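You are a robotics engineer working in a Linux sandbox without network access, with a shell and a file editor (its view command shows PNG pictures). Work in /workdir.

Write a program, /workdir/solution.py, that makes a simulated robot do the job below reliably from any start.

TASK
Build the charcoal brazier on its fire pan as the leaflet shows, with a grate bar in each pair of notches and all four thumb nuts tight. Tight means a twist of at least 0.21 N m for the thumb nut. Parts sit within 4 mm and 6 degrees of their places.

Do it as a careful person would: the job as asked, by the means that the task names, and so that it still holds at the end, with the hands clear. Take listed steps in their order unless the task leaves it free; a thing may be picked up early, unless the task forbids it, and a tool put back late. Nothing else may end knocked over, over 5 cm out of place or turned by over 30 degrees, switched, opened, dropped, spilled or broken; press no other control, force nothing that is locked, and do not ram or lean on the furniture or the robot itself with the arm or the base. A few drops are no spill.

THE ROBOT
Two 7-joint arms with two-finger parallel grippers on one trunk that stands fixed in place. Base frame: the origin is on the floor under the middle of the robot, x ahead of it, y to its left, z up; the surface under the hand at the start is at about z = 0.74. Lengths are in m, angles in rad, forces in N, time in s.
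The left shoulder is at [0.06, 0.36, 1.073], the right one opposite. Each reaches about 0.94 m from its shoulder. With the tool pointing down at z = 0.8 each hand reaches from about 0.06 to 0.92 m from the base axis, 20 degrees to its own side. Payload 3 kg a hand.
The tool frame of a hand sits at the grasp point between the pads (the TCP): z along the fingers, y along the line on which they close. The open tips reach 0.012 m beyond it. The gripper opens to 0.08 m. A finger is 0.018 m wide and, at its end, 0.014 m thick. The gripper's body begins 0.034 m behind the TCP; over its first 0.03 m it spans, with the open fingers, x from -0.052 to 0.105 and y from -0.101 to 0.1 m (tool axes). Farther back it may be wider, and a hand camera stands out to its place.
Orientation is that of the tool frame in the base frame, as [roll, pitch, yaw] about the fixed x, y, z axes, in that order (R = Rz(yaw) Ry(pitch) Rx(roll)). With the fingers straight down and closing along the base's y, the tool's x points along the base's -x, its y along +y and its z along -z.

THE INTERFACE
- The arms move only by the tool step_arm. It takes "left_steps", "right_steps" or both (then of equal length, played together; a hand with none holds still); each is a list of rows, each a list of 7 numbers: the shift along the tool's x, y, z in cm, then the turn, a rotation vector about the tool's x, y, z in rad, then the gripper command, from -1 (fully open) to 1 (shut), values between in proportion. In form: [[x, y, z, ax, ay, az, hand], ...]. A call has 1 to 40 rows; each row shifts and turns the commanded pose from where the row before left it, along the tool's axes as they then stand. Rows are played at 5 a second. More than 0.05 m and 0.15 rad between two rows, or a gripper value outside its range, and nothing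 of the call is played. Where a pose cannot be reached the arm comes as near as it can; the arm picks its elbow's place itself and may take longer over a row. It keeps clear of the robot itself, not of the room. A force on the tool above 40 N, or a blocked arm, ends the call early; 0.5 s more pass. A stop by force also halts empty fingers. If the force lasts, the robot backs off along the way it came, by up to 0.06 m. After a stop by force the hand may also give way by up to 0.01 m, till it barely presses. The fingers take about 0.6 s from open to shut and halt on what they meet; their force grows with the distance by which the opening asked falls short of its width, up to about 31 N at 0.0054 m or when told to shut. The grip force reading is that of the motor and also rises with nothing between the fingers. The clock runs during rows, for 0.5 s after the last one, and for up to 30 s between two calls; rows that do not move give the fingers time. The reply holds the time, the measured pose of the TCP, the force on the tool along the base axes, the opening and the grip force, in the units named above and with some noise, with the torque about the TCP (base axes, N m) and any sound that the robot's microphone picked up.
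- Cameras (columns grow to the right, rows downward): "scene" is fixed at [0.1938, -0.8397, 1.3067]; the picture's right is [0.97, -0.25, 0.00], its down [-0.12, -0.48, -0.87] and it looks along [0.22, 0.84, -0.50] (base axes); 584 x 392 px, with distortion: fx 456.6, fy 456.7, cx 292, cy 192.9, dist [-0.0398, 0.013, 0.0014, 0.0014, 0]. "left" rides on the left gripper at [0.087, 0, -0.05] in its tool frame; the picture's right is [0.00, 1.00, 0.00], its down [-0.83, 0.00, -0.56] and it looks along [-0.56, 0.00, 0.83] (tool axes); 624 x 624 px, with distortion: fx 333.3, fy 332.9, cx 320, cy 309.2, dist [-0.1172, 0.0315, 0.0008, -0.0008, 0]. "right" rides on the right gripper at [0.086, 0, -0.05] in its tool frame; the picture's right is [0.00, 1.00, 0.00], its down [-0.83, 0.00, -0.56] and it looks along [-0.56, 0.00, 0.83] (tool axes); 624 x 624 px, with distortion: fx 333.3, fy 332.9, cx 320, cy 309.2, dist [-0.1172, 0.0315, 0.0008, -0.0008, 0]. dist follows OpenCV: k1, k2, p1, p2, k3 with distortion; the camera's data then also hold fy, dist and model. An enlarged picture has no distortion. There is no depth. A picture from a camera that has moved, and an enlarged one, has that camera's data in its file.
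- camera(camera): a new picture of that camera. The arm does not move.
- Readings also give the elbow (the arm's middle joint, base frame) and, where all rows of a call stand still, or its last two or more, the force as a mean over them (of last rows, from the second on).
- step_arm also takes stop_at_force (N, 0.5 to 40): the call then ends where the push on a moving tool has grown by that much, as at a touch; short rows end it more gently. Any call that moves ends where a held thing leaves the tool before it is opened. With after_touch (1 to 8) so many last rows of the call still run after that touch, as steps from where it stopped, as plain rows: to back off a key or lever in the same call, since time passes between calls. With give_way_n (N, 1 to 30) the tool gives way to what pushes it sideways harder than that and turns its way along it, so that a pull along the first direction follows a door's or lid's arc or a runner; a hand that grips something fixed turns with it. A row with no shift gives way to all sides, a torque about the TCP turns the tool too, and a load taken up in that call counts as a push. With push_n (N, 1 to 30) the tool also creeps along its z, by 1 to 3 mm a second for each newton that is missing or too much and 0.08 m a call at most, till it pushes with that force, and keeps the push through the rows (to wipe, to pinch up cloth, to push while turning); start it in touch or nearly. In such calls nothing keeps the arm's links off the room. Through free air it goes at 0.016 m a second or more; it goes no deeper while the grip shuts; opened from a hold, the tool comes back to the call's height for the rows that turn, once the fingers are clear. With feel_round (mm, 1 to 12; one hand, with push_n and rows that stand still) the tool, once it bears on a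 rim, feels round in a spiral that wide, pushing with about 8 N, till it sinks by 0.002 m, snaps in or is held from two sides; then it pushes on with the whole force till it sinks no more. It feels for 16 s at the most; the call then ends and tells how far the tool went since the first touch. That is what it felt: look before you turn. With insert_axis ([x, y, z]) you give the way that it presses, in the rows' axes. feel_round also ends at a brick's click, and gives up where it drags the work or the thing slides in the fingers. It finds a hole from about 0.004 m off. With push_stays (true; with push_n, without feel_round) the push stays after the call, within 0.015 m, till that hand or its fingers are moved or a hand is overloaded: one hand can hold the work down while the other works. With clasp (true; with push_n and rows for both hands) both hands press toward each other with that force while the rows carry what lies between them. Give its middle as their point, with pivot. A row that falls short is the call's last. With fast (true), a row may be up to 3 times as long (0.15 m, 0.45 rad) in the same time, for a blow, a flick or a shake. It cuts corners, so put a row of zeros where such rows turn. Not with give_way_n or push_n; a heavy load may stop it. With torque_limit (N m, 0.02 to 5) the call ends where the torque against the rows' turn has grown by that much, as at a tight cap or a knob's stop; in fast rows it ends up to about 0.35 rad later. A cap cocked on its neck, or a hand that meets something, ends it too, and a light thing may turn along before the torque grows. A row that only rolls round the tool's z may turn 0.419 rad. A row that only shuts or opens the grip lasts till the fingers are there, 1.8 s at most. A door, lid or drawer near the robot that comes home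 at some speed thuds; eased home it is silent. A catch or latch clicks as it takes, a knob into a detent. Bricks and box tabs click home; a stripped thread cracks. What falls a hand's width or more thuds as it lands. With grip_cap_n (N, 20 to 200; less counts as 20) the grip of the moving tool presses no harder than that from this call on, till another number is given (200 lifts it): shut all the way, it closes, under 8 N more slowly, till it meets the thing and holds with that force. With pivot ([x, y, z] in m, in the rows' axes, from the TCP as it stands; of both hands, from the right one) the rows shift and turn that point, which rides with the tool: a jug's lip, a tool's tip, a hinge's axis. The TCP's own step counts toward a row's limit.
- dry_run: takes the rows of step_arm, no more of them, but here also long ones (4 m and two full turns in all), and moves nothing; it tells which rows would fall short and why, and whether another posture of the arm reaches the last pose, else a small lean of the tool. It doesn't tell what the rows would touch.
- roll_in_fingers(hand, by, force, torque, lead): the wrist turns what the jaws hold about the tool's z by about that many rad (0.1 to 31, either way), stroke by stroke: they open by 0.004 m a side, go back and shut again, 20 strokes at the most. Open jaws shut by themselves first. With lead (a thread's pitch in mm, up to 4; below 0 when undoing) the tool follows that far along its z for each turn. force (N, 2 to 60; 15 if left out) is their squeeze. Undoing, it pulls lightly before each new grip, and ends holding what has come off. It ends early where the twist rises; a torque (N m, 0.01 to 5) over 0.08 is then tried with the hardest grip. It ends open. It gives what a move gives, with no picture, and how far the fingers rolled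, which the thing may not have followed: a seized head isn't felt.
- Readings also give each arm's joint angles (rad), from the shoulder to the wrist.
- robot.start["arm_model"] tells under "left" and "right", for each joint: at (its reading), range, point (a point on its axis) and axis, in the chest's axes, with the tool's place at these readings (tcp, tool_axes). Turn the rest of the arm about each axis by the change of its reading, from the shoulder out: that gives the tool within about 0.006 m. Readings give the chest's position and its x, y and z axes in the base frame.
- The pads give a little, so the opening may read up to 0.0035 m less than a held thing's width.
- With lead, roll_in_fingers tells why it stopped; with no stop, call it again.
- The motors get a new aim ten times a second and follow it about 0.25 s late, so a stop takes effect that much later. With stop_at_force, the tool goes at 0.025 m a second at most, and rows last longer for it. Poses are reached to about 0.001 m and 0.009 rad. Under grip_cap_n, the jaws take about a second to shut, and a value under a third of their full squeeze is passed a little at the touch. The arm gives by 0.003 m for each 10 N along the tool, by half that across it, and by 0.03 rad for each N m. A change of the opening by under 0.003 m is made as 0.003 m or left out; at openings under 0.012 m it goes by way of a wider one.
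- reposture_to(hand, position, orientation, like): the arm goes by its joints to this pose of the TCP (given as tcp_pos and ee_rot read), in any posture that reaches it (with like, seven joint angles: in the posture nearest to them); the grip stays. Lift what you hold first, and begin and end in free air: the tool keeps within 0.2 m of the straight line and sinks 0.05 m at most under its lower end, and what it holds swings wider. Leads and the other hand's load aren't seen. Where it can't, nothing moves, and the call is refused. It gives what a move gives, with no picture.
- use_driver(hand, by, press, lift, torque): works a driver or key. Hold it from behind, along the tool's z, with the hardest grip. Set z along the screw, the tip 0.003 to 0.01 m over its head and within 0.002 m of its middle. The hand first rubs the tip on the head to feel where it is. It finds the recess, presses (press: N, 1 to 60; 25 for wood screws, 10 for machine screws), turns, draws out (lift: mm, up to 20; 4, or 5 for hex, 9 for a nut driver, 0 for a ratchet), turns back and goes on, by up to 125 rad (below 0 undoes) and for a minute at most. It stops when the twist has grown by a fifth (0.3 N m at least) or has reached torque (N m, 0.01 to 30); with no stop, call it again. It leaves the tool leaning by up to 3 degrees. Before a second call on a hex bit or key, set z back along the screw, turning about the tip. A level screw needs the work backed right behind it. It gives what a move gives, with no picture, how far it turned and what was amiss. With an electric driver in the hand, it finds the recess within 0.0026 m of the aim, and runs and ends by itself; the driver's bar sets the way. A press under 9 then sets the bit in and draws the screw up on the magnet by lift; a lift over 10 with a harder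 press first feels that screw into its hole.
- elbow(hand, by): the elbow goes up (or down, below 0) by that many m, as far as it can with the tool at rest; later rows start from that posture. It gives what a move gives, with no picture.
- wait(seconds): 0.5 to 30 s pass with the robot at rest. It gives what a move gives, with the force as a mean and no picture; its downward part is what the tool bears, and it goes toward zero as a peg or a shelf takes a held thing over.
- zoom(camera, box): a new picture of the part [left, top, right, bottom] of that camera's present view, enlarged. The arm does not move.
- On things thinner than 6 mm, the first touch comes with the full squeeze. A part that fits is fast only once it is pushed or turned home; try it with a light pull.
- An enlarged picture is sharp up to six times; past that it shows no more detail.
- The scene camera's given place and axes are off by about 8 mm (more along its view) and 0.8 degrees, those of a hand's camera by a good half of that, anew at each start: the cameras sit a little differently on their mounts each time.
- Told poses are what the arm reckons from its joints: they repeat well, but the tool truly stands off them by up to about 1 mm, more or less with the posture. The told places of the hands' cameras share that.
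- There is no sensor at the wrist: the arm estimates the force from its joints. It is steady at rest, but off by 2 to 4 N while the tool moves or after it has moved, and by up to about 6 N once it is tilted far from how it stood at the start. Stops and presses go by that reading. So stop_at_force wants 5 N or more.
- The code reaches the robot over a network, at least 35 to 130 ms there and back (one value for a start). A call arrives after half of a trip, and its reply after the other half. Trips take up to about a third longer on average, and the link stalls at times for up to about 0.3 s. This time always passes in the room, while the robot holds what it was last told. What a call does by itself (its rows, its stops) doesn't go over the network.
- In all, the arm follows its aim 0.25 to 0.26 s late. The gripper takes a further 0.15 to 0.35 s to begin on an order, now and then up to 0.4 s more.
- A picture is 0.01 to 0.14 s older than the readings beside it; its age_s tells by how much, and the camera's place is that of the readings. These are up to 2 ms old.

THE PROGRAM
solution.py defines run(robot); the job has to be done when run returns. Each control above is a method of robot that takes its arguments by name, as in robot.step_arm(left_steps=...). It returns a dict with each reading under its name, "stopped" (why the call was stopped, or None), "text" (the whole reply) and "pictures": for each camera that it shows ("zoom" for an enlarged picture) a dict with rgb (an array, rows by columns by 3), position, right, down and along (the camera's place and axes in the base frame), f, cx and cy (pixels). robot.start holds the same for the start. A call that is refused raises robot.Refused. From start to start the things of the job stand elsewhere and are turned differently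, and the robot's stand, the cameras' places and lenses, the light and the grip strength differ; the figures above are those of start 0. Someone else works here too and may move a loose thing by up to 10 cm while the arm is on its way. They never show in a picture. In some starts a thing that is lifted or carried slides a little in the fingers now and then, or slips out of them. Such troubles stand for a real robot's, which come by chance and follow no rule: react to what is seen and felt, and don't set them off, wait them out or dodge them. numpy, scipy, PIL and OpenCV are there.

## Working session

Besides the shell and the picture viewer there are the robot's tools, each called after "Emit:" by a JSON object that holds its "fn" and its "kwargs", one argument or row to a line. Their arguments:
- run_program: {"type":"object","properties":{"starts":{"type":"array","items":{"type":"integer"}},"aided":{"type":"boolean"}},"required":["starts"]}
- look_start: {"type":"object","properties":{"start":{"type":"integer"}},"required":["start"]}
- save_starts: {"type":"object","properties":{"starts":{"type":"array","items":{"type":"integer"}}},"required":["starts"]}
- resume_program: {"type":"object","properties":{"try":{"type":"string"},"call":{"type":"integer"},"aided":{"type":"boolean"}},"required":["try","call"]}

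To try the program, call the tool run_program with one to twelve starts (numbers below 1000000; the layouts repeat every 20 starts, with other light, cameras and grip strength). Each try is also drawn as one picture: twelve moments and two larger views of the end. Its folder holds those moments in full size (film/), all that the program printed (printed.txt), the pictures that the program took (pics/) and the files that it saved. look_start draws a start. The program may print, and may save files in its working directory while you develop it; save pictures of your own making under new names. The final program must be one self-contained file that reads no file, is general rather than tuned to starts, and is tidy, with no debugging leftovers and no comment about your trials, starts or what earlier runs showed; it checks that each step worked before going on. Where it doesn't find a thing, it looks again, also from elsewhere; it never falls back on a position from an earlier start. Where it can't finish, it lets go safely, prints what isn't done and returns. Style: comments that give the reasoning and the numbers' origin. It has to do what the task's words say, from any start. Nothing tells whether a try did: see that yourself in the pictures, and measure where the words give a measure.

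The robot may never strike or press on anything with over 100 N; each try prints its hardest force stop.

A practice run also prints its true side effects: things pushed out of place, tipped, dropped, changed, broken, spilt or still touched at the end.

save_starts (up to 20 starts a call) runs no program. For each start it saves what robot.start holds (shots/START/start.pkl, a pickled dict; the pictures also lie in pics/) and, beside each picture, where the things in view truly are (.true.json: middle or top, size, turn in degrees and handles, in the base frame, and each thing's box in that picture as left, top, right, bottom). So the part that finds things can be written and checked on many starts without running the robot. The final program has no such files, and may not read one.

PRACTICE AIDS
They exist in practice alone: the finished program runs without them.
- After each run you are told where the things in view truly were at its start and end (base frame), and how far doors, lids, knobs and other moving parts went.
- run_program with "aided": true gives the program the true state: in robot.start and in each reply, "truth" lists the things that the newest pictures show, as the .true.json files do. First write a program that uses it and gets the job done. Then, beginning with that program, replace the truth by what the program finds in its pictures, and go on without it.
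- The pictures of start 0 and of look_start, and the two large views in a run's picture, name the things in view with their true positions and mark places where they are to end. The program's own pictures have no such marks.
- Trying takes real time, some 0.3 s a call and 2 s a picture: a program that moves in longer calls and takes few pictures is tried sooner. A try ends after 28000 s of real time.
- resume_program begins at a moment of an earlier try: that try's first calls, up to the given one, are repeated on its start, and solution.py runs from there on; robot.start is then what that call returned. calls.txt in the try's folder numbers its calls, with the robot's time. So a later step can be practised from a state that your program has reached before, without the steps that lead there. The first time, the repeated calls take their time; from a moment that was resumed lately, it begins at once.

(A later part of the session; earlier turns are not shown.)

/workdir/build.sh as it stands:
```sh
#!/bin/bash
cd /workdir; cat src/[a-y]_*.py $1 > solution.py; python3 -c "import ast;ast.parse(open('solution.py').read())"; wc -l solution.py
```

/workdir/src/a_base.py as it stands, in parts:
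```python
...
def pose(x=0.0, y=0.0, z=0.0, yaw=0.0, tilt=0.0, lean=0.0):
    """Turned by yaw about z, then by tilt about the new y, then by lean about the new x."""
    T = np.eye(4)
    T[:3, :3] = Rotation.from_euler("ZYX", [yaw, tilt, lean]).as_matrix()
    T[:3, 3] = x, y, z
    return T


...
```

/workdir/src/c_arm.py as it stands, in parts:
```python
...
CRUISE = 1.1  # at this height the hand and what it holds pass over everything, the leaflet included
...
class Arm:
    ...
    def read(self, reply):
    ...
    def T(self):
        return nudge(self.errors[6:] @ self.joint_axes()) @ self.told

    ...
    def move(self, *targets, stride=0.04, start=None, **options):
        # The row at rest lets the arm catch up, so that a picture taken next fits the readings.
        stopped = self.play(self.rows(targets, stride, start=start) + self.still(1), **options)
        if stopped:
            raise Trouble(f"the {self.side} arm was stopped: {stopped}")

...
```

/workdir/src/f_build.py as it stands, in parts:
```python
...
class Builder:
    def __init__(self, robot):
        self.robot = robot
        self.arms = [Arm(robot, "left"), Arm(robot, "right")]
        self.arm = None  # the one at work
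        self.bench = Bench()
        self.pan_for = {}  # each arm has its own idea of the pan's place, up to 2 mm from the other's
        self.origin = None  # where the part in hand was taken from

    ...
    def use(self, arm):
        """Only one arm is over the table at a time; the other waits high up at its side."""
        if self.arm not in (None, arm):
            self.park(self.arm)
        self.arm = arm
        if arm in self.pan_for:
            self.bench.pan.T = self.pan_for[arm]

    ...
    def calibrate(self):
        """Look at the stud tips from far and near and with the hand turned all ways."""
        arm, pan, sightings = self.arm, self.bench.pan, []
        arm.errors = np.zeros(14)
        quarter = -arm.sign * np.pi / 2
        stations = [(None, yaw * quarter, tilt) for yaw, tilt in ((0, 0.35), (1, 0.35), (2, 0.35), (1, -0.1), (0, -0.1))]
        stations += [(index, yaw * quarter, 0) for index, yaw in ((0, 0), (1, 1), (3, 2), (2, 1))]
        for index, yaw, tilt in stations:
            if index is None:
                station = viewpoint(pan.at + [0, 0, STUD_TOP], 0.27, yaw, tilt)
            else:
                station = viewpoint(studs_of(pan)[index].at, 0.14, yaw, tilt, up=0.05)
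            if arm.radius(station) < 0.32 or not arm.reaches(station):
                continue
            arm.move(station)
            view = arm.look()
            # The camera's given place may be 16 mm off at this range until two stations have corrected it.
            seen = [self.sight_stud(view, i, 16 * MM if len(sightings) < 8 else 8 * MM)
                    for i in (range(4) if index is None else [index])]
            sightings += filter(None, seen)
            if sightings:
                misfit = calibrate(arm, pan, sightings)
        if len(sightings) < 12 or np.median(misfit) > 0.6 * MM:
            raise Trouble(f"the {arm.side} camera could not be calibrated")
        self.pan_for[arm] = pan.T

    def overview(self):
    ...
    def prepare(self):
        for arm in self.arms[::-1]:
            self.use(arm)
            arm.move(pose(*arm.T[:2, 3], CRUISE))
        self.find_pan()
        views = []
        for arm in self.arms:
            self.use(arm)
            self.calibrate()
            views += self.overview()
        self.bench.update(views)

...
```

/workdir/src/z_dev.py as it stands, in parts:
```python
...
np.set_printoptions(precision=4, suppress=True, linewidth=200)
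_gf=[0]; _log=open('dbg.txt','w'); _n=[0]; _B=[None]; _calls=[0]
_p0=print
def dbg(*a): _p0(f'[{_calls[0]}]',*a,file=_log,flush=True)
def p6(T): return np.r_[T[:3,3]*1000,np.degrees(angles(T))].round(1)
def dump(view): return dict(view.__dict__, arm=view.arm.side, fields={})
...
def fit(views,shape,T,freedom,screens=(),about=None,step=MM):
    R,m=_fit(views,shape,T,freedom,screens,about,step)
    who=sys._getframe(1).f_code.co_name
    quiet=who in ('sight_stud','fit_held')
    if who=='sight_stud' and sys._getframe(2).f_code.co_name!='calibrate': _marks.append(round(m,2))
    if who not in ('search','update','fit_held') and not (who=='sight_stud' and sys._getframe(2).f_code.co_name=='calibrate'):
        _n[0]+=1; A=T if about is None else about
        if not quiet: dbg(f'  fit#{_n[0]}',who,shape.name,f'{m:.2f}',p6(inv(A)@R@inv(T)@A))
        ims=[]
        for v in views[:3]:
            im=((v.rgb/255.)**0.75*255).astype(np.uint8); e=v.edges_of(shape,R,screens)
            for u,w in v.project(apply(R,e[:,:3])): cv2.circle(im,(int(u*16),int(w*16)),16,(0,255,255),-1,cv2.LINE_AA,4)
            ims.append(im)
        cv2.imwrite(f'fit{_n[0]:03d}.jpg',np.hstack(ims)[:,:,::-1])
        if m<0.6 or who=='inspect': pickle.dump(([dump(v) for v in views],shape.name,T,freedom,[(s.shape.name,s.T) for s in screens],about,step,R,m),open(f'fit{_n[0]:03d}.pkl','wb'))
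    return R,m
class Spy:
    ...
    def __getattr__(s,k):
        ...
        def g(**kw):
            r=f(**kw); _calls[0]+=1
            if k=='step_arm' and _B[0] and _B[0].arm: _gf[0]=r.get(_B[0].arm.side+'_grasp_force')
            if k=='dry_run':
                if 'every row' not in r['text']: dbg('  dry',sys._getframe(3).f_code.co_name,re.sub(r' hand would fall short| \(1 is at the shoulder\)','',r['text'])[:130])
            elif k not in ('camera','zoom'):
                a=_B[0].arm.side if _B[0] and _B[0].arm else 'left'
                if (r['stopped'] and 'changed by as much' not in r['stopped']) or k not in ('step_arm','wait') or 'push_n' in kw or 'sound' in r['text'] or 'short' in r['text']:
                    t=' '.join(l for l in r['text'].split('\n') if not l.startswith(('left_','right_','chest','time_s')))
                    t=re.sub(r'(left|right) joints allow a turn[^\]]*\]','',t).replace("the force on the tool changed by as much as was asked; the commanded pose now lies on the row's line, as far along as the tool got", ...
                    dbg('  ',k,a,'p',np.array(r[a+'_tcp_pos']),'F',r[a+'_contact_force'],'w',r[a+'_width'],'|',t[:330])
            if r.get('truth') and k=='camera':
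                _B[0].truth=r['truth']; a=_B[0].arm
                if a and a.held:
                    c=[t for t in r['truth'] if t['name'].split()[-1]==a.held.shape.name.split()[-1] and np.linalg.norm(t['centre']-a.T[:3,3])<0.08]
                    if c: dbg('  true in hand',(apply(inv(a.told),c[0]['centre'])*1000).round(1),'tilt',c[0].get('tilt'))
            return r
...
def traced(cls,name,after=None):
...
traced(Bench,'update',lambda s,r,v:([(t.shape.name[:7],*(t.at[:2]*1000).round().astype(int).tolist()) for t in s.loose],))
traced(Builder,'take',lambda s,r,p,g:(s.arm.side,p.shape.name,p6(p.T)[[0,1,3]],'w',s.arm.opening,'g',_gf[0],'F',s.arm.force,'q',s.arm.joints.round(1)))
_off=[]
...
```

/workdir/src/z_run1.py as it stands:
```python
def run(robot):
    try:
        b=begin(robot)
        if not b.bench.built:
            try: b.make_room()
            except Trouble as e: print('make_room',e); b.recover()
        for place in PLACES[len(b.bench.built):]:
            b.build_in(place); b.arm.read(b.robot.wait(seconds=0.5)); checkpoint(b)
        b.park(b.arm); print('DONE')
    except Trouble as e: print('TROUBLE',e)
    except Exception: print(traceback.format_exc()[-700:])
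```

```bash
cd /workdir; grep -v "relocate" runs/021_start2/dbg.txt | sed 's/  */ /g' | cut -c1-220
```

```text
[594] pick_for 1s
[604] take left thumb nut [ 351.2 -231.6 747. -157.5 0. 0. ] w 0.0272 F [-0.1 0.2 -1.5] q [ 1.3 0.8 -0.2 1.7 0.2 0.6 -1.8] 0s
[610] measure_pan [501.3 9.9 0.2] [0.74, 0.73, 0.75, 0.66] #6 0s
[613] fit#7 held 0.84 [ 0.7 -6.7] -> [ 0. 0.5 -5.6 0. -0.3 -0. ]
[613] fit#8 held 0.84 [ 0.7 -6.7] -> [ 0. 0.5 -5.6 0. -0.3 -0. ]
[618] lower 6.1 [] [-0.1 -0. 6.1 -0.2 0. -0.1] [-0.5 -0.3 0.6] 0s
[619] step_arm left p [0.4048 0.124 0.8842] F [-0.2, 0.1, 0.7] w 0.0269 | the left tool went since the first touch: [-0.0003, 0.0001, -0.0001] stopped in row 5 (left hand): it sank and bears again, or is held from two si
[620] lower -0.4 [] [-0.2 -0.3 -0.4 -0.3 -0.2 0.1] [-0.4 -0.1 1.8] 0s
[620] set_in 1s
[621] roll_in_fingers left p [0.4042 0.1243 0.8805] F [-1.3, -0.7, 0.0] w 0.0423 | fingers rolled: 17.977 strokes: 7
[622] roll_in_fingers left p [0.4049 0.1237 0.879 ] F [-0.9, 1.8, -0.1] w 0.0422 | fingers rolled: 15.708 strokes: 6
[623] roll_in_fingers left p [0.404 0.1238 0.8786] F [-1.5, 0.7, 0.3] w 0.0423 | fingers rolled: 4.102 strokes: 4 stopped: the twist at the wrist rose to the torque asked for
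[629] holds_fast True 0s
[638] fit#9 inspect thumb nut 0.66 [-1. -0.5 1. 0. 0. 0. ]
[638] fit#10 inspect thumb nut 0.66 [-1. -0.5 -7. 0. 0. 0. ]
[638] inspect [-1. -0.5 1. 0. 0. 0. ] 0s
[639] checkpoint 15
[640] pick_for 0s
[650] take left thumb nut [787.9 328.9 747. -90. 0. 0. ] w 0.0269 F [-0.6 -0.8 -1.2] q [ 0.1 1. -0.1 1.4 0.1 0.8 -1.6] 0s
[652] true in hand [-2. 0. -8.] tilt 0
[655] measure_pan [500.6 9.8 0.5] [0.67, 0.64, 0.61] #15 0s
[657] true in hand [-1.8 -0.4 -7.3] tilt 0
[658] fit#16 held 0.86 [-0.6 -6.6] -> [-1.6 0.4 -6.1 0. -0.2 -0.1]
[658] fit#17 held 0.86 [-0.6 -6.6] -> [-1.5 0.4 -6.1 0. -0.2 -0.2]
[663] lower -1.0 [] [-0.6 0.1 -1. -0.1 0.3 -0.1] [-1.3 0.4 2.3] 0s
[663] set_in 1s
[664] roll_in_fingers left p [0.5939 0.1249 0.8803] F [-1.5, -0.1, 0.1] w 0.0422 | fingers rolled: 18.85 strokes: 7
[665] roll_in_fingers left p [0.5935 0.1252 0.8782] F [-0.1, -0.3, -0.5] w 0.0422 | fingers rolled: 15.708 strokes: 6
[666] roll_in_fingers left p [0.5933 0.125 0.8772] F [0.5, -0.6, 0.3] w 0.0423 | fingers rolled: 3.211 strokes: 4 stopped: the twist at the wrist rose to the torque asked for
[672] holds_fast True 0s
[681] fit#18 inspect thumb nut 0.73 [-0.3 0.3 0.7 0. 0. 0. ]
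[681] fit#19 inspect thumb nut 0.73 [-0.3 0.3 -7.3 0. 0. 0. ]
[681] inspect [-0.3 0.3 0.7 0. 0. 0. ] 0s
[682] checkpoint 16
[696] take right thumb nut [ 531.1 -161.9 747. 0. 0. 0. ] w 0.0276 F [-2. 0.8 -1.9] q [-0. 0.5 0.4 2.4 0.1 0.2 -1.4] 0s
[699] lower 0.1 [] [ 0.2 -0.6 0.1 -0. 0. -0. ] [-0.3 0.7 1.4] 0s
[701] set_down [ 490. -180. 747. 0. 0. 0.] 0s
[701] shunt True thumb nut [ 531.1 -161.9 747. 0. 0. 0. ] 1s
[702] pick_for 2s
[712] take right thumb nut [ 490.1 -179.2 747. 90. 0. 0. ] w 0.0278 F [-0.9 1.6 -1.2] q [ 0. 0.4 0.3 2.5 -0.4 0.3 -0.9] 0s
[714] true in hand [ 0.2 0.9 -6.1] tilt 1
[717] measure_pan [499.5 8.1 0.3] [0.71, 0.65, 0.65] #26 0s
[719] true in hand [ 0.3 0.6 -6.4] tilt 1
[720] fit#27 held 0.77 [-0.6 -7.6] -> [-1.8 -0.2 -6.5 0. -0.4 -0.9]
[720] fit#28 held 0.77 [-0.6 -7.6] -> [-1.7 -0.2 -6.5 0. -0.4 -0.9]
[725] lower -0.5 [] [-0.7 -0.1 -0.5 -0.4 0. -0. ] [-1. -0.1 0.6] 0s
[725] set_in 1s
[726] roll_in_fingers right p [ 0.5956 -0.1054 0.879 ] F [0.5, -0.4, 0.0] w 0.044 | fingers rolled: 18.151 strokes: 7
[727] roll_in_fingers right p [ 0.5954 -0.105 0.8776] F [-0.8, 1.1, -1.0] w 0.0433 | fingers rolled: 16.406 strokes: 6
[728] roll_in_fingers right p [ 0.5953 -0.1061 0.8769] F [-0.6, 0.2, 1.8] w 0.0422 | fingers rolled: 2.356 strokes: 3 stopped: the twist at the wrist rose to the torque asked for
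[734] holds_fast True 0s
[743] fit#29 inspect thumb nut 0.70 [-0.7 -0.8 0. -0. 0. 0. ]
[743] fit#30 inspect thumb nut 0.70 [-0.7 -0.8 -8. -0. 0. 0. ]
[743] inspect [-0.7 -0.8 0. -0. 0. 0. ] 0s
[744] checkpoint 17
[744] shunt False thumb nut [667.5 28.7 747. 0. 0. 0. ] 0s
[744] pick_for TROUBLE no thumb nut was found that can be taken
[744] PRINT Trying again, as no thumb nut was found that can be taken.
[751] measure_pan [499. 7.8 0.1] [0.74, 0.81, 0.74, 0.62] #34 0s
[771] update [('thumb n', 668, 29)] 11s
[779] fit#35 inspect thumb nut 0.12 [ 2. 2.2 -2.4 0. 0. 0. ]
[779] fit#36 inspect thumb nut 0.22 [ 4.1 4. -8. 0. 0. 0. ]
[779] inspect None 0s
[779] shunt False thumb nut [667.6 29.2 747. 0. 0. 0. ] 0s
[779] pick_for TROUBLE no thumb nut was found that can be taken
[779] PRINT Trying again, as no thumb nut was found that can be taken.
[786] measure_pan [500. 8.9 0.4] [0.71, 0.85, 0.74, 0.65] #40 0s
[806] update [('thumb n', 668, 29)] 10s
[814] fit#41 inspect thumb nut 0.17 [-2.2 -2.3 -2.5 -0. 0. 0. ]
[814] fit#42 inspect thumb nut 0.20 [-2.9 -2.8 -7.7 -0. 0. 0. ]
[814] inspect None 0s
[815] pick_for 0s
[825] take right thumb nut [667.2 28.2 747. 157.5 0. 0. ] w 0.0278 F [-0.5 -0.5 -1.7] q [ 0.7 0.9 -0.2 1.4 0.2 0.8 -2.3] 0s
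[831] measure_pan [499. 7.7 0.2] [0.79, 0.7, 0.83, 0.69] #48 0s
[833] true in hand [ 0.1 0.5 -6.7] tilt 1
[834] fit#49 held 0.81 [ 0.1 -7.6] -> [-2.4 0.1 -6.5 -0. -0.1 0.3]
[834] fit#50 held 0.81 [ 0.1 -7.6] -> [-2.4 0.1 -6.5 -0. -0.2 0.4]
[839] lower 6.2 [] [-0.3 -0.3 6.2 0.1 -0. -0.1] [ 0.2 -1.3 -0.5] 0s
[840] step_arm right p [ 0.4049 -0.1054 0.883 ] F [0.5, 0.2, -0.1] w 0.0278 | the right tool went since the first touch: [-0.0002, -0.0004, -0.0067] stopped in row 5 (right hand): it sank and bears again, or is held from
[841] lower -0.5 [] [-0.8 -0.1 -0.5 0. -0.1 0. ] [ 0.1 -0.8 1.2] 0s
[841] set_in 1s
[842] roll_in_fingers right p [ 0.4049 -0.1061 0.8802] F [-0.4, -1.0, -0.5] w 0.0433 | fingers rolled: 18.326 strokes: 7
[843] roll_in_fingers right p [ 0.4047 -0.1064 0.8772] F [-0.6, 1.0, -2.0] w 0.0422 | fingers rolled: 15.708 strokes: 6
[844] roll_in_fingers right p [ 0.4048 -0.1058 0.8754] F [0.5, 0.2, -0.3] w 0.0423 | fingers rolled: 7.121 strokes: 8
[845] roll_in_fingers right p [ 0.4051 -0.1054 0.8754] F [-0.8, 0.8, -1.7] w 0.0423 | fingers rolled: 0.017 strokes: 2 stopped: the twist at the wrist rose to the torque asked for
[851] holds_fast True 0s
[860] fit#51 inspect thumb nut 0.66 [-0.3 -0.6 1.4 0. 0. 0. ]
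[860] fit#52 inspect thumb nut 0.66 [-0.3 -0.6 -6.6 0. 0. 0. ]
[860] inspect [-0.3 -0.6 1.4 -0. 0. 0. ] 0s
[861] checkpoint 18
[863] PRINT DONE
```

```bash
cd /workdir; df -h . | tail -1; du -sh runs; python3 - <<'E'
s=open('src/f_build.py').read()
s=s.replace("                self.pan_for = dict.fromkeys(self.arms, self.bench.pan.T)\n","                self.pan_for = {}\n")
s=s.replace("        self.pan_for = dict.fromkeys(self.arms, pan.T) | ({} if arm is self.arms[0] else {self.arms[0]: self.pan_for[self.arms[0]]})\n","        self.pan_for[arm] = pan.T\n")
s=s.replace('''        for arm in self.arms[::-1]:
            arm.move(pose(*arm.T[:2, 3], CRUISE))
            self.use(arm)
''','''        for arm in self.arms[::-1]:
            self.use(arm)
            arm.move(pose(*arm.T[:2, 3], CRUISE))
''')
open('src/f_build.py','w').write(s)
s=open('src/z_dev.py').read()
s=s.replace("        pickle.dump(([dump(v) for v in views],shape.name,T,freedom,","        if m<0.6 or who=='inspect': pickle.dump(([dump(v) for v in views],shape.name,T,freedom,")
s=s.replace("traced(Builder,'take',lambda s,r,p,g:(s.arm.side,p.shape.name,p6(p.T),'w',s.arm.opening,","traced(Builder,'take',lambda s,r,p,g:(s.arm.side,p.shape.name,p6(p.T)[[0,1,3]],'w',s.arm.opening,'g',_gf[0],")
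s=s.replace("            r=f(**kw); _calls[0]+=1\n","            r=f(**kw); _calls[0]+=1\n            if k=='step_arm' and _B[0] and _B[0].arm: _gf[0]=r.get(_B[0].arm.side+'_grasp_force')\n")
s=s.replace("_log=open(","_gf=[0]; _log=open(")
open('src/z_dev.py','w').write(s)
E
./build.sh "src/z_dev.py src/z_run1.py"
```

```text
/dev/vda        252G  4.1G   78G   6% /
2.7G	runs
1451 solution.py
```

Emit:
{"fn": "run_program", "kwargs": {
  "starts": [0,1,3,4,6,11,12,13],
  "aided": true
}}

```text
start 0: the program ran to its end; ended at 1103 s after 652 calls; force stops 0; side effects: brazier vented is still touched; picture: runs/022_start0/film.png
truly, at the start (base frame, m): grooved post middle [0.567, 0.14, 0.785], turned 36.0 degrees; grate bar middle [0.229, 0.398, 0.748], turned -96.0 degrees; grooved post middle [0.301, -0.309, 0.785], turned -7.0 degrees; grate bar middle [0.291, 0.395, 0.748], turned -95.0 degrees; grooved post middle [0.252, -0.365, 0.785], turned 140.0 degrees; grate bar middle [0.352, 0.353, 0.748], turned -90.0 degrees; grooved post middle [0.335, -0.214, 0.785], turned -68.0 degrees; grate bar middle [0.394, 0.363, 0.748], turned -89.0 degrees; vented wind plate middle [0.498, -0.237, 0.791], turned -81.0 degrees; notched side plate middle [0.409, -0.25, 0.791], turned -81.0 degrees; top rail middle [0.443, 0.331, 0.744], turned -94.0 degrees; vented wind plate middle [0.543, -0.23, 0.791], turned -81.0 degrees; notched side plate middle [0.454, -0.243, 0.791], turned -81.0 degrees; top rail middle [0.513, 0.37, 0.744], turned -79.0 degrees; thumb nut middle [0.572, 0.034, 0.747], turned 57.0 degrees; thumb nut middle [0.335, -0.141, 0.747], turned 145.0 degrees
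truly, at the end (base frame, m): grooved post middle [0.496, 0.172, 0.809], turned -2.0 degrees; grate bar middle [0.229, 0.398, 0.748], turned -96.0 degrees; grooved post middle [0.49, -0.059, 0.809], turned -1.0 degrees; grate bar middle [0.291, 0.395, 0.748], turned -95.0 degrees; grooved post middle [0.301, -0.054, 0.809], turned -174.0 degrees; grate bar middle [0.352, 0.353, 0.748], turned -90.0 degrees; grooved post middle [0.306, 0.175, 0.809], turned 6.0 degrees; grate bar middle [0.394, 0.363, 0.748], turned -89.0 degrees; vented wind plate middle [0.505, -0.264, 0.835], turned -81.0 degrees; notched side plate middle [0.411, -0.253, 0.791], turned -81.0 degrees; top rail middle [0.443, 0.331, 0.744], turned -94.0 degrees; vented wind plate middle [0.493, 0.056, 0.807], turned -91.0 degrees; notched side plate middle [0.456, -0.246, 0.791], turned -81.0 degrees; top rail middle [0.513, 0.37, 0.744], turned -79.0 degrees; thumb nut middle [0.572, 0.034, 0.747], turned 57.0 degrees; thumb nut middle [0.335, -0.141, 0.747], turned 145.0 degrees
Trying again, as the post slipped out of the fingers.
Trying again, as the vented wind plate has slid too far in the fingers.
The vented wind plate is 1.7 mm and 7.2 degrees off.
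Trying again, as the right arm was stopped: stopped in row 3 (right hand): the force on the tool changed by as much as was asked; the commanded pose now lies on the row's line, as far along as the tool got.
Trying again, as the vented wind plate has slid too far in the fingers.
Trying again, as the right arm was stopped: stopped in row 4 (right hand): the force on the tool changed by as much as was asked; the commanded pose now lies on the row's line, as far along as the tool got.
Trying again, as the right arm was stopped: stopped in row 4 (right hand): the force on the tool changed by as much as was asked; the commanded pose now lies on the row's line, as far along as the tool got.
Trying again, as the right arm was stopped: stopped in row 4 (right hand): the force on the tool changed by as much as was asked; the commanded pose now lies on the row's line, as far along as the tool got.
TROUBLE the vented wind plate could not be built in

start 1: the program ran to its end; ended at 981 s after 616 calls; force stops 0; side effects: none; picture: runs/022_start1/film.png
truly, at the start (base frame, m): grooved post middle [0.4, -0.129, 0.785], turned -32.0 degrees; grate bar middle [0.293, 0.426, 0.748], turned -84.0 degrees; grooved post middle [0.393, -0.263, 0.785], turned 95.0 degrees; grate bar middle [0.338, 0.405, 0.748], turned -90.0 degrees; grooved post middle [0.406, -0.359, 0.785], turned -45.0 degrees; grate bar middle [0.387, 0.39, 0.748], turned 93.0 degrees; grooved post middle [0.313, -0.241, 0.785], turned -63.0 degrees; grate bar middle [0.43, 0.422, 0.748], turned -88.0 degrees; vented wind plate middle [0.556, -0.218, 0.791], turned -89.0 degrees; notched side plate middle [0.466, -0.219, 0.791], turned -89.0 degrees; top rail middle [0.478,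 0.408, 0.744], turned -94.0 degrees; vented wind plate middle [0.601, -0.217, 0.791], turned -89.0 degrees; notched side plate middle [0.511, -0.218, 0.791], turned -89.0 degrees; top rail middle [0.654, 0.467, 0.744], turned 142.0 degrees; thumb nut middle [0.602, 0.273, 0.747], turned -60.0 degrees; thumb nut middle [0.601, 0.119, 0.747], turned -126.0 degrees
truly, at the end (base frame, m): grooved post middle [0.544, 0.225, 0.809], turned 1.0 degrees; grate bar middle [0.293, 0.426, 0.748], turned -84.0 degrees; grooved post middle [0.544, -0.005, 0.809], turned 90.0 degrees; grate bar middle [0.338, 0.405, 0.748], turned -90.0 degrees; grooved post middle [0.355, -0.006, 0.809], turned 0.0 degrees; grate bar middle [0.387, 0.39, 0.748], turned 93.0 degrees; grooved post middle [0.354, 0.224, 0.809], turned 0.0 degrees; grate bar middle [0.43, 0.422, 0.748], turned -88.0 degrees; vented wind plate middle [0.354, 0.11, 0.807], turned -90.0 degrees; notched side plate middle [0.465, -0.219, 0.791], turned -89.0 degrees; top rail middle [0.478, 0.408, 0.744], turned -94.0 degrees; vented wind plate middle [0.545, 0.11, 0.807], turned -90.0 degrees; notched side plate middle [0.507, -0.366, 0.787], turned -91.0 degrees; top rail middle [0.654, 0.467, 0.744], turned 142.0 degrees; thumb nut middle [0.609, 0.39, 0.747], turned -151.0 degrees; thumb nut middle [0.327, -0.345, 0.747], turned -171.0 degrees
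Trying again, as the notched side plate sits askew in the fingers.
Trying again, as no notched side plate was found that can be taken.
Trying again, as no notched side plate was found that can be taken.
Trying again, as no notched side plate was found that can be taken.
Trying again, as no notched side plate was found that can be taken.
Trying again, as no notched side plate was found that can be taken.
TROUBLE the notched side plate could not be built in

start 3: the program ran to its end; ended at 1266 s after 841 calls; force stops 0; side effects: brazier bar is still touched; picture: runs/022_start3/film.png
truly, at the start (base frame, m): grooved post middle [0.674, -0.196, 0.785], turned -89.0 degrees; grate bar middle [0.277, 0.466, 0.748], turned -90.0 degrees; grooved post middle [0.45, -0.109, 0.785], turned 99.0 degrees; grate bar middle [0.339, 0.411, 0.748], turned -95.0 degrees; grooved post middle [0.384, -0.115, 0.785], turned -60.0 degrees; grate bar middle [0.391, 0.359, 0.748], turned -94.0 degrees; grooved post middle [0.454, -0.452, 0.785], turned -132.0 degrees; grate bar middle [0.441, 0.366, 0.748], turned -85.0 degrees; vented wind plate middle [0.494, -0.262, 0.791], turned -78.0 degrees; notched side plate middle [0.407, -0.282, 0.791], turned -78.0 degrees; top rail middle [0.493, 0.425, 0.744], turned 88.0 degrees; vented wind plate middle [0.538, -0.252, 0.791], turned -78.0 degrees; notched side plate middle [0.45, -0.272, 0.791], turned -78.0 degrees; top rail middle [0.56, 0.385, 0.744], turned -86.0 degrees; thumb nut middle [0.568, 0.238, 0.747], turned 118.0 degrees; thumb nut middle [0.598, 0.027, 0.747], turned -62.0 degrees
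truly, at the end (base frame, m): grooved post middle [0.355, 0.175, 0.809], turned -90.0 degrees; grate bar middle [0.43, 0.06, 0.845], turned 90.0 degrees; grooved post middle [0.545, 0.175, 0.809], turned 179.0 degrees; grate bar middle [0.342, 0.411, 1.026], turned -95.0 degrees; grooved post middle [0.356, -0.055, 0.809], turned -91.0 degrees; grate bar middle [0.511, 0.06, 0.845], turned -90.0 degrees; grooved post middle [0.545, -0.056, 0.809], turned -89.0 degrees; grate bar middle [0.471, 0.06, 0.845], turned -90.0 degrees; vented wind plate middle [0.356, 0.059, 0.807], turned -90.0 degrees; notched side plate middle [0.451, -0.056, 0.807], turned 180.0 degrees; top rail middle [0.493, 0.425, 0.744], turned 88.0 degrees; vented wind plate middle [0.545, 0.06, 0.807], turned -90.0 degrees; notched side plate middle [0.45, 0.175, 0.807], turned 0.0 degrees; top rail middle [0.56, 0.385, 0.744], turned -86.0 degrees; thumb nut middle [0.64, 0.3, 0.747], turned 28.0 degrees; thumb nut middle [0.641, 0.359, 0.747], turned -152.0 degrees
Trying again, as no grate bar was found that can be taken.
Trying again, as the fire pan is no longer where it was.
Trying again, as the fire pan is no longer where it was.
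Trying again, as the fire pan is no longer where it was.
Trying again, as the fire pan is no longer where it was.
Trying again, as the fire pan is no longer where it was.
TROUBLE the grate bar could not be built in

start 4: the program ran to its end; ended at 2490 s after 1475 calls; force stops 0; side effects: brazier nut is still touched; picture: runs/022_start4/film.png
truly, at the start (base frame, m): grooved post middle [0.312, -0.047, 0.785], turned 172.0 degrees; grate bar middle [0.223, 0.329, 0.748], turned -86.0 degrees; grooved post middle [0.261, -0.038, 0.785], turned 156.0 degrees; grate bar middle [0.281, 0.478, 0.748], turned -88.0 degrees; grooved post middle [0.249, 0.04, 0.785], turned 54.0 degrees; grate bar middle [0.335, 0.468, 0.748], turned -88.0 degrees; grooved post middle [0.417, -0.268, 0.785], turned -62.0 degrees; grate bar middle [0.38, 0.438, 0.748], turned -87.0 degrees; vented wind plate middle [0.508, -0.132, 0.791], turned -114.0 degrees; notched side plate middle [0.426, -0.095, 0.791], turned -114.0 degrees; top rail middle [0.435, 0.573, 0.744], turned -88.0 degrees; vented wind plate middle [0.549, -0.151, 0.791], turned -114.0 degrees; notched side plate middle [0.467, -0.114, 0.791], turned -114.0 degrees; top rail middle [0.637, 0.548, 0.744], turned -22.0 degrees; thumb nut middle [0.479, 0.374, 0.747], turned -45.0 degrees; thumb nut middle [0.33, -0.233, 0.747], turned -57.0 degrees
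truly, at the end (base frame, m): grooved post middle [0.472, 0.043, 0.809], turned -102.0 degrees; grate bar middle [0.342, 0.185, 0.845], turned -102.0 degrees; grooved post middle [0.286, 0.081, 0.809], turned 168.0 degrees; grate bar middle [0.382, 0.178, 0.845], turned -101.0 degrees; grooved post middle [0.332, 0.306, 0.809], turned -11.0 degrees; grate bar middle [0.421, 0.171, 0.845], turned -101.0 degrees; grooved post middle [0.518, 0.269, 0.809], turned -11.0 degrees; grate bar middle [0.46, 0.162, 0.845], turned -102.0 degrees; vented wind plate middle [0.496, 0.156, 0.807], turned -102.0 degrees; notched side plate middle [0.424, 0.287, 0.807], turned -11.0 degrees; top rail middle [0.424, 0.288, 0.858], turned -12.0 degrees; vented wind plate middle [0.309, 0.193, 0.807], turned -101.0 degrees; notched side plate middle [0.379, 0.062, 0.807], turned -11.0 degrees; top rail middle [0.378, 0.062, 0.858], turned -12.0 degrees; thumb nut middle [0.479, 0.374, 0.747], turned -45.0 degrees; thumb nut middle [0.331, 0.307, 0.869], turned -174.0 degrees
Trying again, as the vented wind plate does not go into its place.
Trying again, as no grate bar was found that can be taken.
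Trying again, as the left arm was stopped: stopped in row 12 (left hand): the force on the tool changed by as much as was asked; the commanded pose now lies on the row's line, as far along as the tool got.
Trying again, as the left arm was stopped: stopped in row 7 (left hand): the force on the tool changed by as much as was asked; the commanded pose now lies on the row's line, as far along as the tool got.
Trying again, as the thumb nut does not come tight.
Trying again, as the thumb nut does not come tight.
Trying again, as the thumb nut does not come tight.
Trying again, as the fire pan is no longer where it was.
Trying again, as the fire pan is no longer where it was.
Trying again, as the fire pan is no longer where it was.
TROUBLE the thumb nut could not be built in

start 6: the program ran to its end; ended at 815 s after 545 calls; force stops 0; side effects: none; picture: runs/022_start6/film.png
truly, at the start (base frame, m): grooved post middle [0.26, -0.298, 0.785], turned 150.0 degrees; grate bar middle [0.225, 0.128, 0.748], turned -85.0 degrees; grooved post middle [0.239, -0.388, 0.785], turned -40.0 degrees; grate bar middle [0.284, 0.306, 0.748], turned -92.0 degrees; grooved post middle [0.391, -0.428, 0.785], turned 98.0 degrees; grate bar middle [0.324, 0.29, 0.748], turned -92.0 degrees; grooved post middle [0.549, -0.458, 0.785], turned 18.0 degrees; grate bar middle [0.369, 0.296, 0.748], turned -89.0 degrees; vented wind plate middle [0.477, -0.313, 0.791], turned -98.0 degrees; notched side plate middle [0.388, -0.301, 0.791], turned -98.0 degrees; top rail middle [0.433, 0.245, 0.744], turned -92.0 degrees; vented wind plate middle [0.522, -0.319, 0.791], turned -98.0 degrees; notched side plate middle [0.432, -0.307, 0.791], turned -98.0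 degrees; top rail middle [0.537, 0.359, 0.744], turned 60.0 degrees; thumb nut middle [0.531, 0.161, 0.747], turned 156.0 degrees; thumb nut middle [0.33, -0.54, 0.747], turned 109.0 degrees
truly, at the end (base frame, m): grooved post middle [0.301, -0.323, 0.753], turned 63.0 degrees; grate bar middle [0.225, 0.128, 0.748], turned -85.0 degrees; grooved post middle [0.495, -0.155, 0.809], turned -90.0 degrees; grate bar middle [0.284, 0.306, 0.748], turned -92.0 degrees; grooved post middle [0.306, 0.075, 0.809], turned 90.0 degrees; grate bar middle [0.324, 0.29, 0.748], turned -92.0 degrees; grooved post middle [0.495, 0.075, 0.809], turned 89.0 degrees; grate bar middle [0.369, 0.296, 0.748], turned -89.0 degrees; vented wind plate middle [0.477, -0.313, 0.791], turned -98.0 degrees; notched side plate middle [0.388, -0.301, 0.791], turned -98.0 degrees; top rail middle [0.433, 0.245, 0.744], turned -92.0 degrees; vented wind plate middle [0.522, -0.319, 0.791], turned -98.0 degrees; notched side plate middle [0.432, -0.307, 0.791], turned -98.0 degrees; top rail middle [0.537, 0.359, 0.744], turned 60.0 degrees; thumb nut middle [0.531, 0.161, 0.747], turned 156.0 degrees; thumb nut middle [0.33, -0.54, 0.747], turned 109.0 degrees
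Trying again, as the post did not come between the fingers.
Trying again, as the post slipped out of the fingers.
Trying again, as no post was found that can be taken.
Trying again, as no post was found that can be taken.
Trying again, as no post was found that can be taken.
Trying again, as no post was found that can be taken.
Trying again, as no post was found that can be taken.
Trying again, as no post was found that can be taken.
TROUBLE the post could not be built in

start 11: the program ran to its end; ended at 1042 s after 657 calls; force stops 0; side effects: none; picture: runs/022_start11/film.png
truly, at the start (base frame, m): grooved post middle [0.595, 0.03, 0.785], turned 28.0 degrees; grate bar middle [0.241, 0.198, 0.748], turned 86.0 degrees; grooved post middle [0.48, -0.109, 0.785], turned 20.0 degrees; grate bar middle [0.291, 0.381, 0.748], turned -93.0 degrees; grooved post middle [0.393, -0.387, 0.785], turned -85.0 degrees; grate bar middle [0.34, 0.386, 0.748], turned -90.0 degrees; grooved post middle [0.336, -0.332, 0.785], turned 148.0 degrees; grate bar middle [0.378, 0.356, 0.748], turned -89.0 degrees; vented wind plate middle [0.512, -0.252, 0.791], turned -101.0 degrees; notched side plate middle [0.423, -0.235, 0.791], turned -101.0 degrees; top rail middle [0.427, 0.358, 0.744], turned -92.0 degrees; vented wind plate middle [0.556, -0.26, 0.791], turned -101.0 degrees; notched side plate middle [0.468, -0.243, 0.791], turned -101.0 degrees; top rail middle [0.502, 0.359, 0.744], turned -76.0 degrees; thumb nut middle [0.602, 0.25, 0.747], turned -171.0 degrees; thumb nut middle [0.335, -0.145, 0.747], turned -28.0 degrees
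truly, at the end (base frame, m): grooved post middle [0.49, 0.174, 0.809], turned 6.0 degrees; grooved post middle [0.302, 0.178, 0.809], turned -9.0 degrees; grate bar middle [0.291, 0.381, 0.748], turned -93.0 degrees; grooved post middle [0.486, -0.055, 0.809], turned -1.0 degrees; grate bar middle [0.34, 0.386, 0.748], turned -90.0 degrees; grate bar middle [0.378, 0.356, 0.748], turned -89.0 degrees; vented wind plate middle [0.298, 0.063, 0.807], turned -91.0 degrees; notched side plate middle [0.422, -0.234, 0.791], turned -101.0 degrees; top rail middle [0.427, 0.358, 0.744], turned -92.0 degrees; vented wind plate middle [0.489, 0.059, 0.807], turned -92.0 degrees; notched side plate middle [0.484, -0.159, 0.79], turned -102.0 degrees; top rail middle [0.502, 0.359, 0.744], turned -76.0 degrees; thumb nut middle [0.602, 0.25, 0.747], turned -171.0 degrees; thumb nut middle [0.582, 0.2, 0.747], turned 99.0 degrees; thumb nut middle [0.263, -0.234, 0.747], turned -102.0 degrees; brazier fire pan middle [0.393, 0.062, 0.809], turned -91.0 degrees
Trying again, as the post slipped out of the fingers.
Trying again, as the fire pan is no longer where it was.
Trying again, as the notched side plate has slid too far in the fingers.
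Trying again, as the right arm was stopped: stopped in row 3 (right hand): the force on the tool changed by as much as was asked; the commanded pose now lies on the row's line, as far along as the tool got.
Trying again, as the right arm was stopped: stopped in row 3 (right hand): the force on the tool changed by as much as was asked; the commanded pose now lies on the row's line, as far along as the tool got.
Trying again, as the right arm was stopped: stopped in row 3 (right hand): the force on the tool changed by as much as was asked; the commanded pose now lies on the row's line, as far along as the tool got.
Trying again, as no notched side plate was found that can be taken.
Trying again, as no notched side plate was found that can be taken.
TROUBLE the notched side plate could not be built in

start 12: the program ran to its end; ended at 1958 s after 917 calls; force stops 0; side effects: none; picture: runs/022_start12/film.png
truly, at the start (base frame, m): grooved post middle [0.472, -0.288, 0.785], turned -109.0 degrees; grate bar middle [0.225, 0.456, 0.748], turned -82.0 degrees; grooved post middle [0.293, -0.071, 0.785], turned 17.0 degrees; grate bar middle [0.294, 0.483, 0.748], turned -90.0 degrees; grooved post middle [0.422, -0.306, 0.785], turned -170.0 degrees; grate bar middle [0.336, 0.476, 0.748], turned -87.0 degrees; grooved post middle [0.347, -0.344, 0.785], turned 27.0 degrees; grate bar middle [0.386, 0.47, 0.748], turned -86.0 degrees; vented wind plate middle [0.55, -0.166, 0.791], turned -107.0 degrees; notched side plate middle [0.464, -0.14, 0.791], turned -107.0 degrees; top rail middle [0.437, 0.46, 0.744], turned -90.0 degrees; vented wind plate middle [0.594, -0.179, 0.791], turned -107.0 degrees; notched side plate middle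 [0.507, -0.153, 0.791], turned -107.0 degrees; top rail middle [0.598, 0.536, 0.744], turned -160.0 degrees; thumb nut middle [0.596, 0.291, 0.747], turned -62.0 degrees; thumb nut middle [0.238, 0.063, 0.747], turned 170.0 degrees
truly, at the end (base frame, m): grate bar middle [0.339, 0.159, 0.845], turned 90.0 degrees; grate bar middle [0.379, 0.16, 0.845], turned -90.0 degrees; grooved post middle [0.304, 0.274, 0.809], turned -91.0 degrees; grate bar middle [0.418, 0.159, 0.845], turned -90.0 degrees; grooved post middle [0.304, 0.044, 0.809], turned 90.0 degrees; notched side plate middle [0.399, 0.273, 0.807], turned 0.0 degrees; top rail middle [0.399, 0.274, 0.858], turned 0.0 degrees; vented wind plate middle [0.304, 0.159, 0.807], turned -90.0 degrees; notched side plate middle [0.398, 0.044, 0.807], turned 0.0 degrees; top rail middle [0.399, 0.044, 0.858], turned 180.0 degrees; thumb nut middle [0.304, 0.274, 0.869], turned -98.0 degrees; thumb nut middle [0.304, 0.044, 0.869], turned 85.0 degrees
DONE

start 13: the program ran to its end; ended at 933 s after 643 calls; force stops 0; side effects: none; picture: runs/022_start13/film.png
truly, at the start (base frame, m): grooved post middle [0.541, -0.424, 0.785], turned -24.0 degrees; grate bar middle [0.245, 0.259, 0.748], turned -86.0 degrees; grooved post middle [0.323, -0.416, 0.785], turned -91.0 degrees; grate bar middle [0.297, 0.302, 0.748], turned -87.0 degrees; grooved post middle [0.485, -0.401, 0.785], turned 146.0 degrees; grate bar middle [0.342, 0.298, 0.748], turned -92.0 degrees; grooved post middle [0.533, -0.281, 0.785], turned 175.0 degrees; grate bar middle [0.39, 0.298, 0.748], turned -91.0 degrees; vented wind plate middle [0.391, -0.258, 0.791], turned -97.0 degrees; notched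 side plate middle [0.301, -0.248, 0.791], turned -97.0 degrees; top rail middle [0.442, 0.305, 0.744], turned 89.0 degrees; vented wind plate middle [0.436, -0.263, 0.791], turned -97.0 degrees; notched side plate middle [0.346, -0.253, 0.791], turned -97.0 degrees; top rail middle [0.597, 0.362, 0.744], turned 88.0 degrees; thumb nut middle [0.58, -0.03, 0.747], turned 56.0 degrees; thumb nut middle [0.557, -0.13, 0.747], turned 19.0 degrees
truly, at the end (base frame, m): grooved post middle [0.494, 0.124, 0.809], turned 87.0 degrees; grate bar middle [0.245, 0.259, 0.748], turned -86.0 degrees; grooved post middle [0.299, -0.101, 0.809], turned -99.0 degrees; grate bar middle [0.297, 0.302, 0.748], turned -87.0 degrees; grooved post middle [0.489, -0.105, 0.809], turned -179.0 degrees; grate bar middle [0.342, 0.298, 0.748], turned -92.0 degrees; grooved post middle [0.305, 0.128, 0.809], turned -174.0 degrees; grate bar middle [0.39, 0.298, 0.748], turned -91.0 degrees; vented wind plate middle [0.388, -0.255, 0.791], turned -96.0 degrees; notched side plate middle [0.3, -0.247, 0.791], turned -96.0 degrees; top rail middle [0.442, 0.305, 0.744], turned 89.0 degrees; vented wind plate middle [0.491, 0.01, 0.807], turned -91.0 degrees; notched side plate middle [0.345, -0.252, 0.791], turned -96.0 degrees; top rail middle [0.597, 0.362, 0.744], turned 88.0 degrees; thumb nut middle [0.58, -0.03, 0.747], turned 56.0 degrees; thumb nut middle [0.58, -0.182, 0.747], turned 107.0 degrees
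Trying again, as the fire pan is no longer where it was.
Trying again, as the fire pan is no longer where it was.
Trying again, as the fire pan is no longer where it was.
Trying again, as no vented wind plate was found that can be taken.
Trying again, as no vented wind plate was found that can be taken.
Trying again, as no vented wind plate was found that can be taken.
TROUBLE the vented wind plate could not be built in
```

```bash
cd /workdir; cat > lg.sh <<'E'
#!/bin/bash
# lg.sh run [from-call] [to-call] [width]
awk -v n=${2:-0} -v m=${3:-99999} '{c=$1; gsub(/[\[\]]/,"",c); if (c+0>=n && c+0<=m) print}' runs/$1/dbg.txt | grep -v "relocate\|fit#.* inspect\|update\|pick_for [0-9]\|set_in [0-9]\|checkpoint\|PRINT" | sed 's/  */ /g; s/\[ /[/g; s/ [0-9]*s$//; s/ q \[.*//; s/stopped in row . (.* hand): //; s/the force on the tool changed by.*/FORCE/; s/the [a-z]* tool went since the first touch/went/' | cut -c1-${4:-170}
E
./lg.sh 022_start0 0 470
```

```text
[7] fit#1 find_pan fire pan 0.85 [-0.3 -6.3 -13.3 0.3 0. 0. ]
[7] find_pan [395.7 59.7 740. 0.3 0. 0. ]
[54] calibrate left [399.4 58.8 740. -0.1 0. 0. ] [-2. 5.4 -2.5 -1.4 -3.2 2. -0. 0.5 0.6 1.3 -1.1 -0.3 -0.1 1.2]
[116] calibrate right [399.7 59.2 740. -0.1 0. 0. ] [-2.3 2.4 -7.8 -3.4 -0.4 -1.9 0. -0.3 -0.5 -1.1 -0.6 0.8 -0.1 0.6]
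[140] take left thumb nut [247.4 -29.6 0. ] w 0.0274 g 31.3 F [-1.2 -2. -0.8]
[143] lower -0.2 [] [0.1 -0.6 -0.2 0.2 -0.2 -0.2] [-0.8 -1.1 0.4]
[145] set_down [580. 420. 747. 0. 0. 0.]
[145] shunt True thumb nut [247.4 -29.6 747. 0. 0. 0. ]
[156] take left post [565.6 137.7 -54.1] w 0.026 g 31.1 F [-1.2 -1. -0.5]
[158] true in hand [-1.8 0.3 -38.7] tilt 0
[162] measure_pan [399.5 58.9 -0.1] [0.64, 0.75, 0.66, 0.74] #9
[164] true in hand [-1.9 -0.6 -38.9] tilt 0
[165] fit#10 held 0.82 [-0.7 -39.6] -> [-1. -0.3 -38.8 -0. 0. -0.2]
[165] fit#11 held 0.82 [-0.7 -39.6] -> [-1. -0.3 -38.8 -0. 0. -0.2]
[171] lower 0.9 [] [0.3 -0.1 0.9 -0. 0.2 0.1] [-0.8 -1.2 1.7]
[181] inspect [0.3 -0. -0.6 0. 0. 0. ]
[183] dry choose left: row 3, 4, 5, 6, 8 (row 3: the arm would meet the other arm; short by 0.024 m and 0.0 rad; another posture of the arm reaches
[194] step_arm left p [0.3346 -0.2154 0.8491] F [-0.9, -1.9, 1.0] w 0.0 | the held thing left the tool; the commanded pose is now the measured one
[194] take TROUBLE the post slipped out of the fingers
[201] measure_pan [399.4 58.9 -0.1] [0.68, 0.76, 0.54, 0.45] #19
[229] inspect None
[240] take right post [336.2 -213.8 21.6] w 0.026 g 30.6 F [0.5 -0.6 -1.9]
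[242] true in hand [1.5 0.6 -38.8] tilt 1
[246] measure_pan [399.6 59.1 -0.1] [0.67, 0.67, 0.78, 0.63] #27
[248] true in hand [2.3 -0.1 -39.8] tilt 0
[249] fit#28 held 0.89 [0.8 -40.5] -> [1.2 1.1 -40.3 -0.1 -0. 0.2]
[249] fit#29 held 0.89 [0.8 -40.5] -> [1.2 1.1 -40.3 -0.1 -0. 0.3]
[255] lower -0.1 [] [0.2 -0.5 -0.1 0.3 -0. -0.1] [0.6 -1. 0.3]
[265] inspect [0.7 0.2 -0.2 0.4 0. 0. ]
[279] take left post [299.4 -310.6 -96.6] w 0.026 g 31.2 F [-1.4 -2.3 -1.2]
[281] true in hand [-1.6 0.1 -39.7] tilt 0
[285] measure_pan [399.4 58.9 -0.1] [0.66, 0.73, 0.75, 0.67] #37
[287] true in hand [-2.2 0.1 -40.5] tilt 0
[288] fit#38 held 0.81 [-0. -40.5] -> [-1.1 -0. -39.9 0.1 -0.1 -0. ]
[288] fit#39 held 0.81 [-0. -40.5] -> [-1.1 -0. -39.9 0.2 -0.1 -0. ]
[294] lower 0.5 [] [0.2 -0.2 0.5 0. -0.3 -0.1] [0. -0.9 0.4]
[304] inspect [-0.2 -1.3 -0.3 0.1 0. 0. ]
[316] take left post [250.3 -365.7 -129.9] w 0.026 g 31.3 F [-1.5 -2.1 -0.3]
[318] true in hand [-1.7 0.6 -39.2] tilt 0
[322] measure_pan [399.5 58.7 -0.1] [0.71, 0.72, 0.71, 0.71] #47
[324] true in hand [-1.5 0.6 -38.9] tilt 0
[325] fit#48 held 0.78 [1. -40.1] -> [-0.4 0. -39.2 0. -0.6 -0.1]
[325] fit#49 held 0.78 [1. -40.1] -> [-0.4 -0. -39.2 -0. -0.6 -0.1]
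[331] lower 0.8 [] [-0.8 0.5 0.8 0.1 -0.3 -0.1] [-0.6 -1.3 0.8]
[341] inspect [0.5 0.5 -0.7 0.2 0. 0. ]
[353] take right vented wind plate [542.1 -227.3 98.4] w 0.0023 g 30.8 F [0.3 0.6 -2.4]
[355] true in hand [12.9 -0.3 -37.2] tilt 0
[359] measure_pan [399.8 59.1 -0.1] [0.68, 0.7, 0.67, 0.68] #57
[361] true in hand [13.3 -0.3 -38.1] tilt 0
[363] fit#58 held 0.70 [16.3 -38.8] -> [13.4 0.4 -36.9 -0.1 -0.9 0. ]
[363] fit#59 held 0.75 [16.3 -38.8] -> [12.2 0.5 -39.7 -0. 0.9 -0. ]
[368] lower 88.7 [] [1.1 0.5 88.7 -0. -0. 0. ] [1.2 2.9 -0.2]
[369] step_arm right p [0.4959 0.0556 0.921 ] F [0.4, 0.2, 0.3] w 0.0023 | went: [0.0011, 0.0079, -0.0113] it sank and bears again, or is held from two sides; the command
[370] lower 76.4 [] [9.6 -1. 76.4 -0.1 4.4 0.8] [0.3 -0.6 0.3]
[371] step_arm right p [0.493 0.0535 0.9201] F [1.3, -2.4, 0.3] w 0.0023 | went: [-0.003, -0.002, -0.001] it sank and bears again, or is held from two sides; the commande
[372] lower 75.4 [] [7.5 1.6 75.4 -0. 4.1 -0.1] [1.4 -1.8 0.1]
[373] step_arm right p [0.4903 0.053 0.9186] F [0.8, -7.7, 8.7] w 0.0023 | went: [-0.0028, -0.0006, -0.0015]
[374] lower 74.0 [] [6.9 4.3 74. -0.8 4.4 -0.8] [1. -1.4 1.5]
[377] true in hand [9. -0.2 -43.4] tilt 7
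[381] measure_pan [399.7 56.6 -0.7] [0.7, 0.71, 0.74, 0.65] #63
[383] true in hand [9. -0.1 -43.1] tilt 7
[385] fit#64 held 0.72 [12.9 -38.8] -> [10.7 -0.2 -39.9 -0.4 3.9 -0. ]
[385] fit#65 held 0.69 [12.9 -38.8] -> [8.1 0.1 -44.1 -0.2 7.1 -0.1]
[385] set_in TROUBLE the vented wind plate has slid too far in the fingers
[391] lower 6.4 [] [0.2 -0.7 6.4 0.1 -0.3 -0.2] [1.1 -1.2 -1.2]
[392] step_arm right p [0.5456 -0.2378 0.8319] F [-2.5, 2.0, 8.0] w 0.0023 | went: [0.0015, 0.002, -0.0008]
[393] lower 2.9 [] [1.5 -2.4 2.8 -0. -0.2 -0. ] [-1.7 -1.4 1.5]
[394] step_arm right p [0.5458 -0.2371 0.8313] F [0.7, -2.6, 5.4] w 0.0023 | went: [-0.0004, 0.0018, -0.0006]
[395] lower 2.0 [] [4.2 -3.1 1.8 -0.3 -0.2 -0.4] [0.2 -2.9 2.1]
[396] step_arm right p [0.5473 -0.2333 0.8303] F [-3.2, 2.2, 6.5] w 0.0023 | went: [0.0012, 0.0023, -0.0007]
[397] lower 1.6 [] [3.2 -3.6 1.4 0.4 -0.2 0. ] [-0.5 0.1 1.4]
[399] set_down [542.1 -227.3 791. 98.4 0. 0. ]
[406] measure_pan [399.5 56.5 -0.7] [0.69, 0.69, 0.49, 0.46] #69
[434] inspect None
[445] take right vented wind plate [543.8 -223.7 98.8] w 0.0025 g 30.8 F [1.2 -0.5 -3.1]
[447] true in hand [15.5 -0.4 -36.9] tilt 0
[451] measure_pan [399.8 56.7 -0.7] [0.7, 0.69, 0.73, 0.65] #77
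[453] true in hand [16.6 0.1 -36.1] tilt 0
[455] fit#78 held 0.69 [15.9 -37.8] -> [15.7 0.8 -36. -0. 0.2 -0. ]
[455] fit#79 held 0.67 [15.9 -37.8] -> [14.6 1. -38.8 0. 1.8 -0. ]
[460] lower 90.1 [] [0.5 -0.5 90.1 -0. -0.2 -0.1] [0.6 -1.9 1.8]
[461] step_arm right p [0.4941 0.0412 0.8551] F [0.3, -0.5, 0.7] w 0.0025 | went: [-0.0014, 0.0014, -0.0787]
[462] lower -0.2 [] [1. -0.1 -0.2 0.2 1. -0.1] [0.8 -0.6 -0.4]
```

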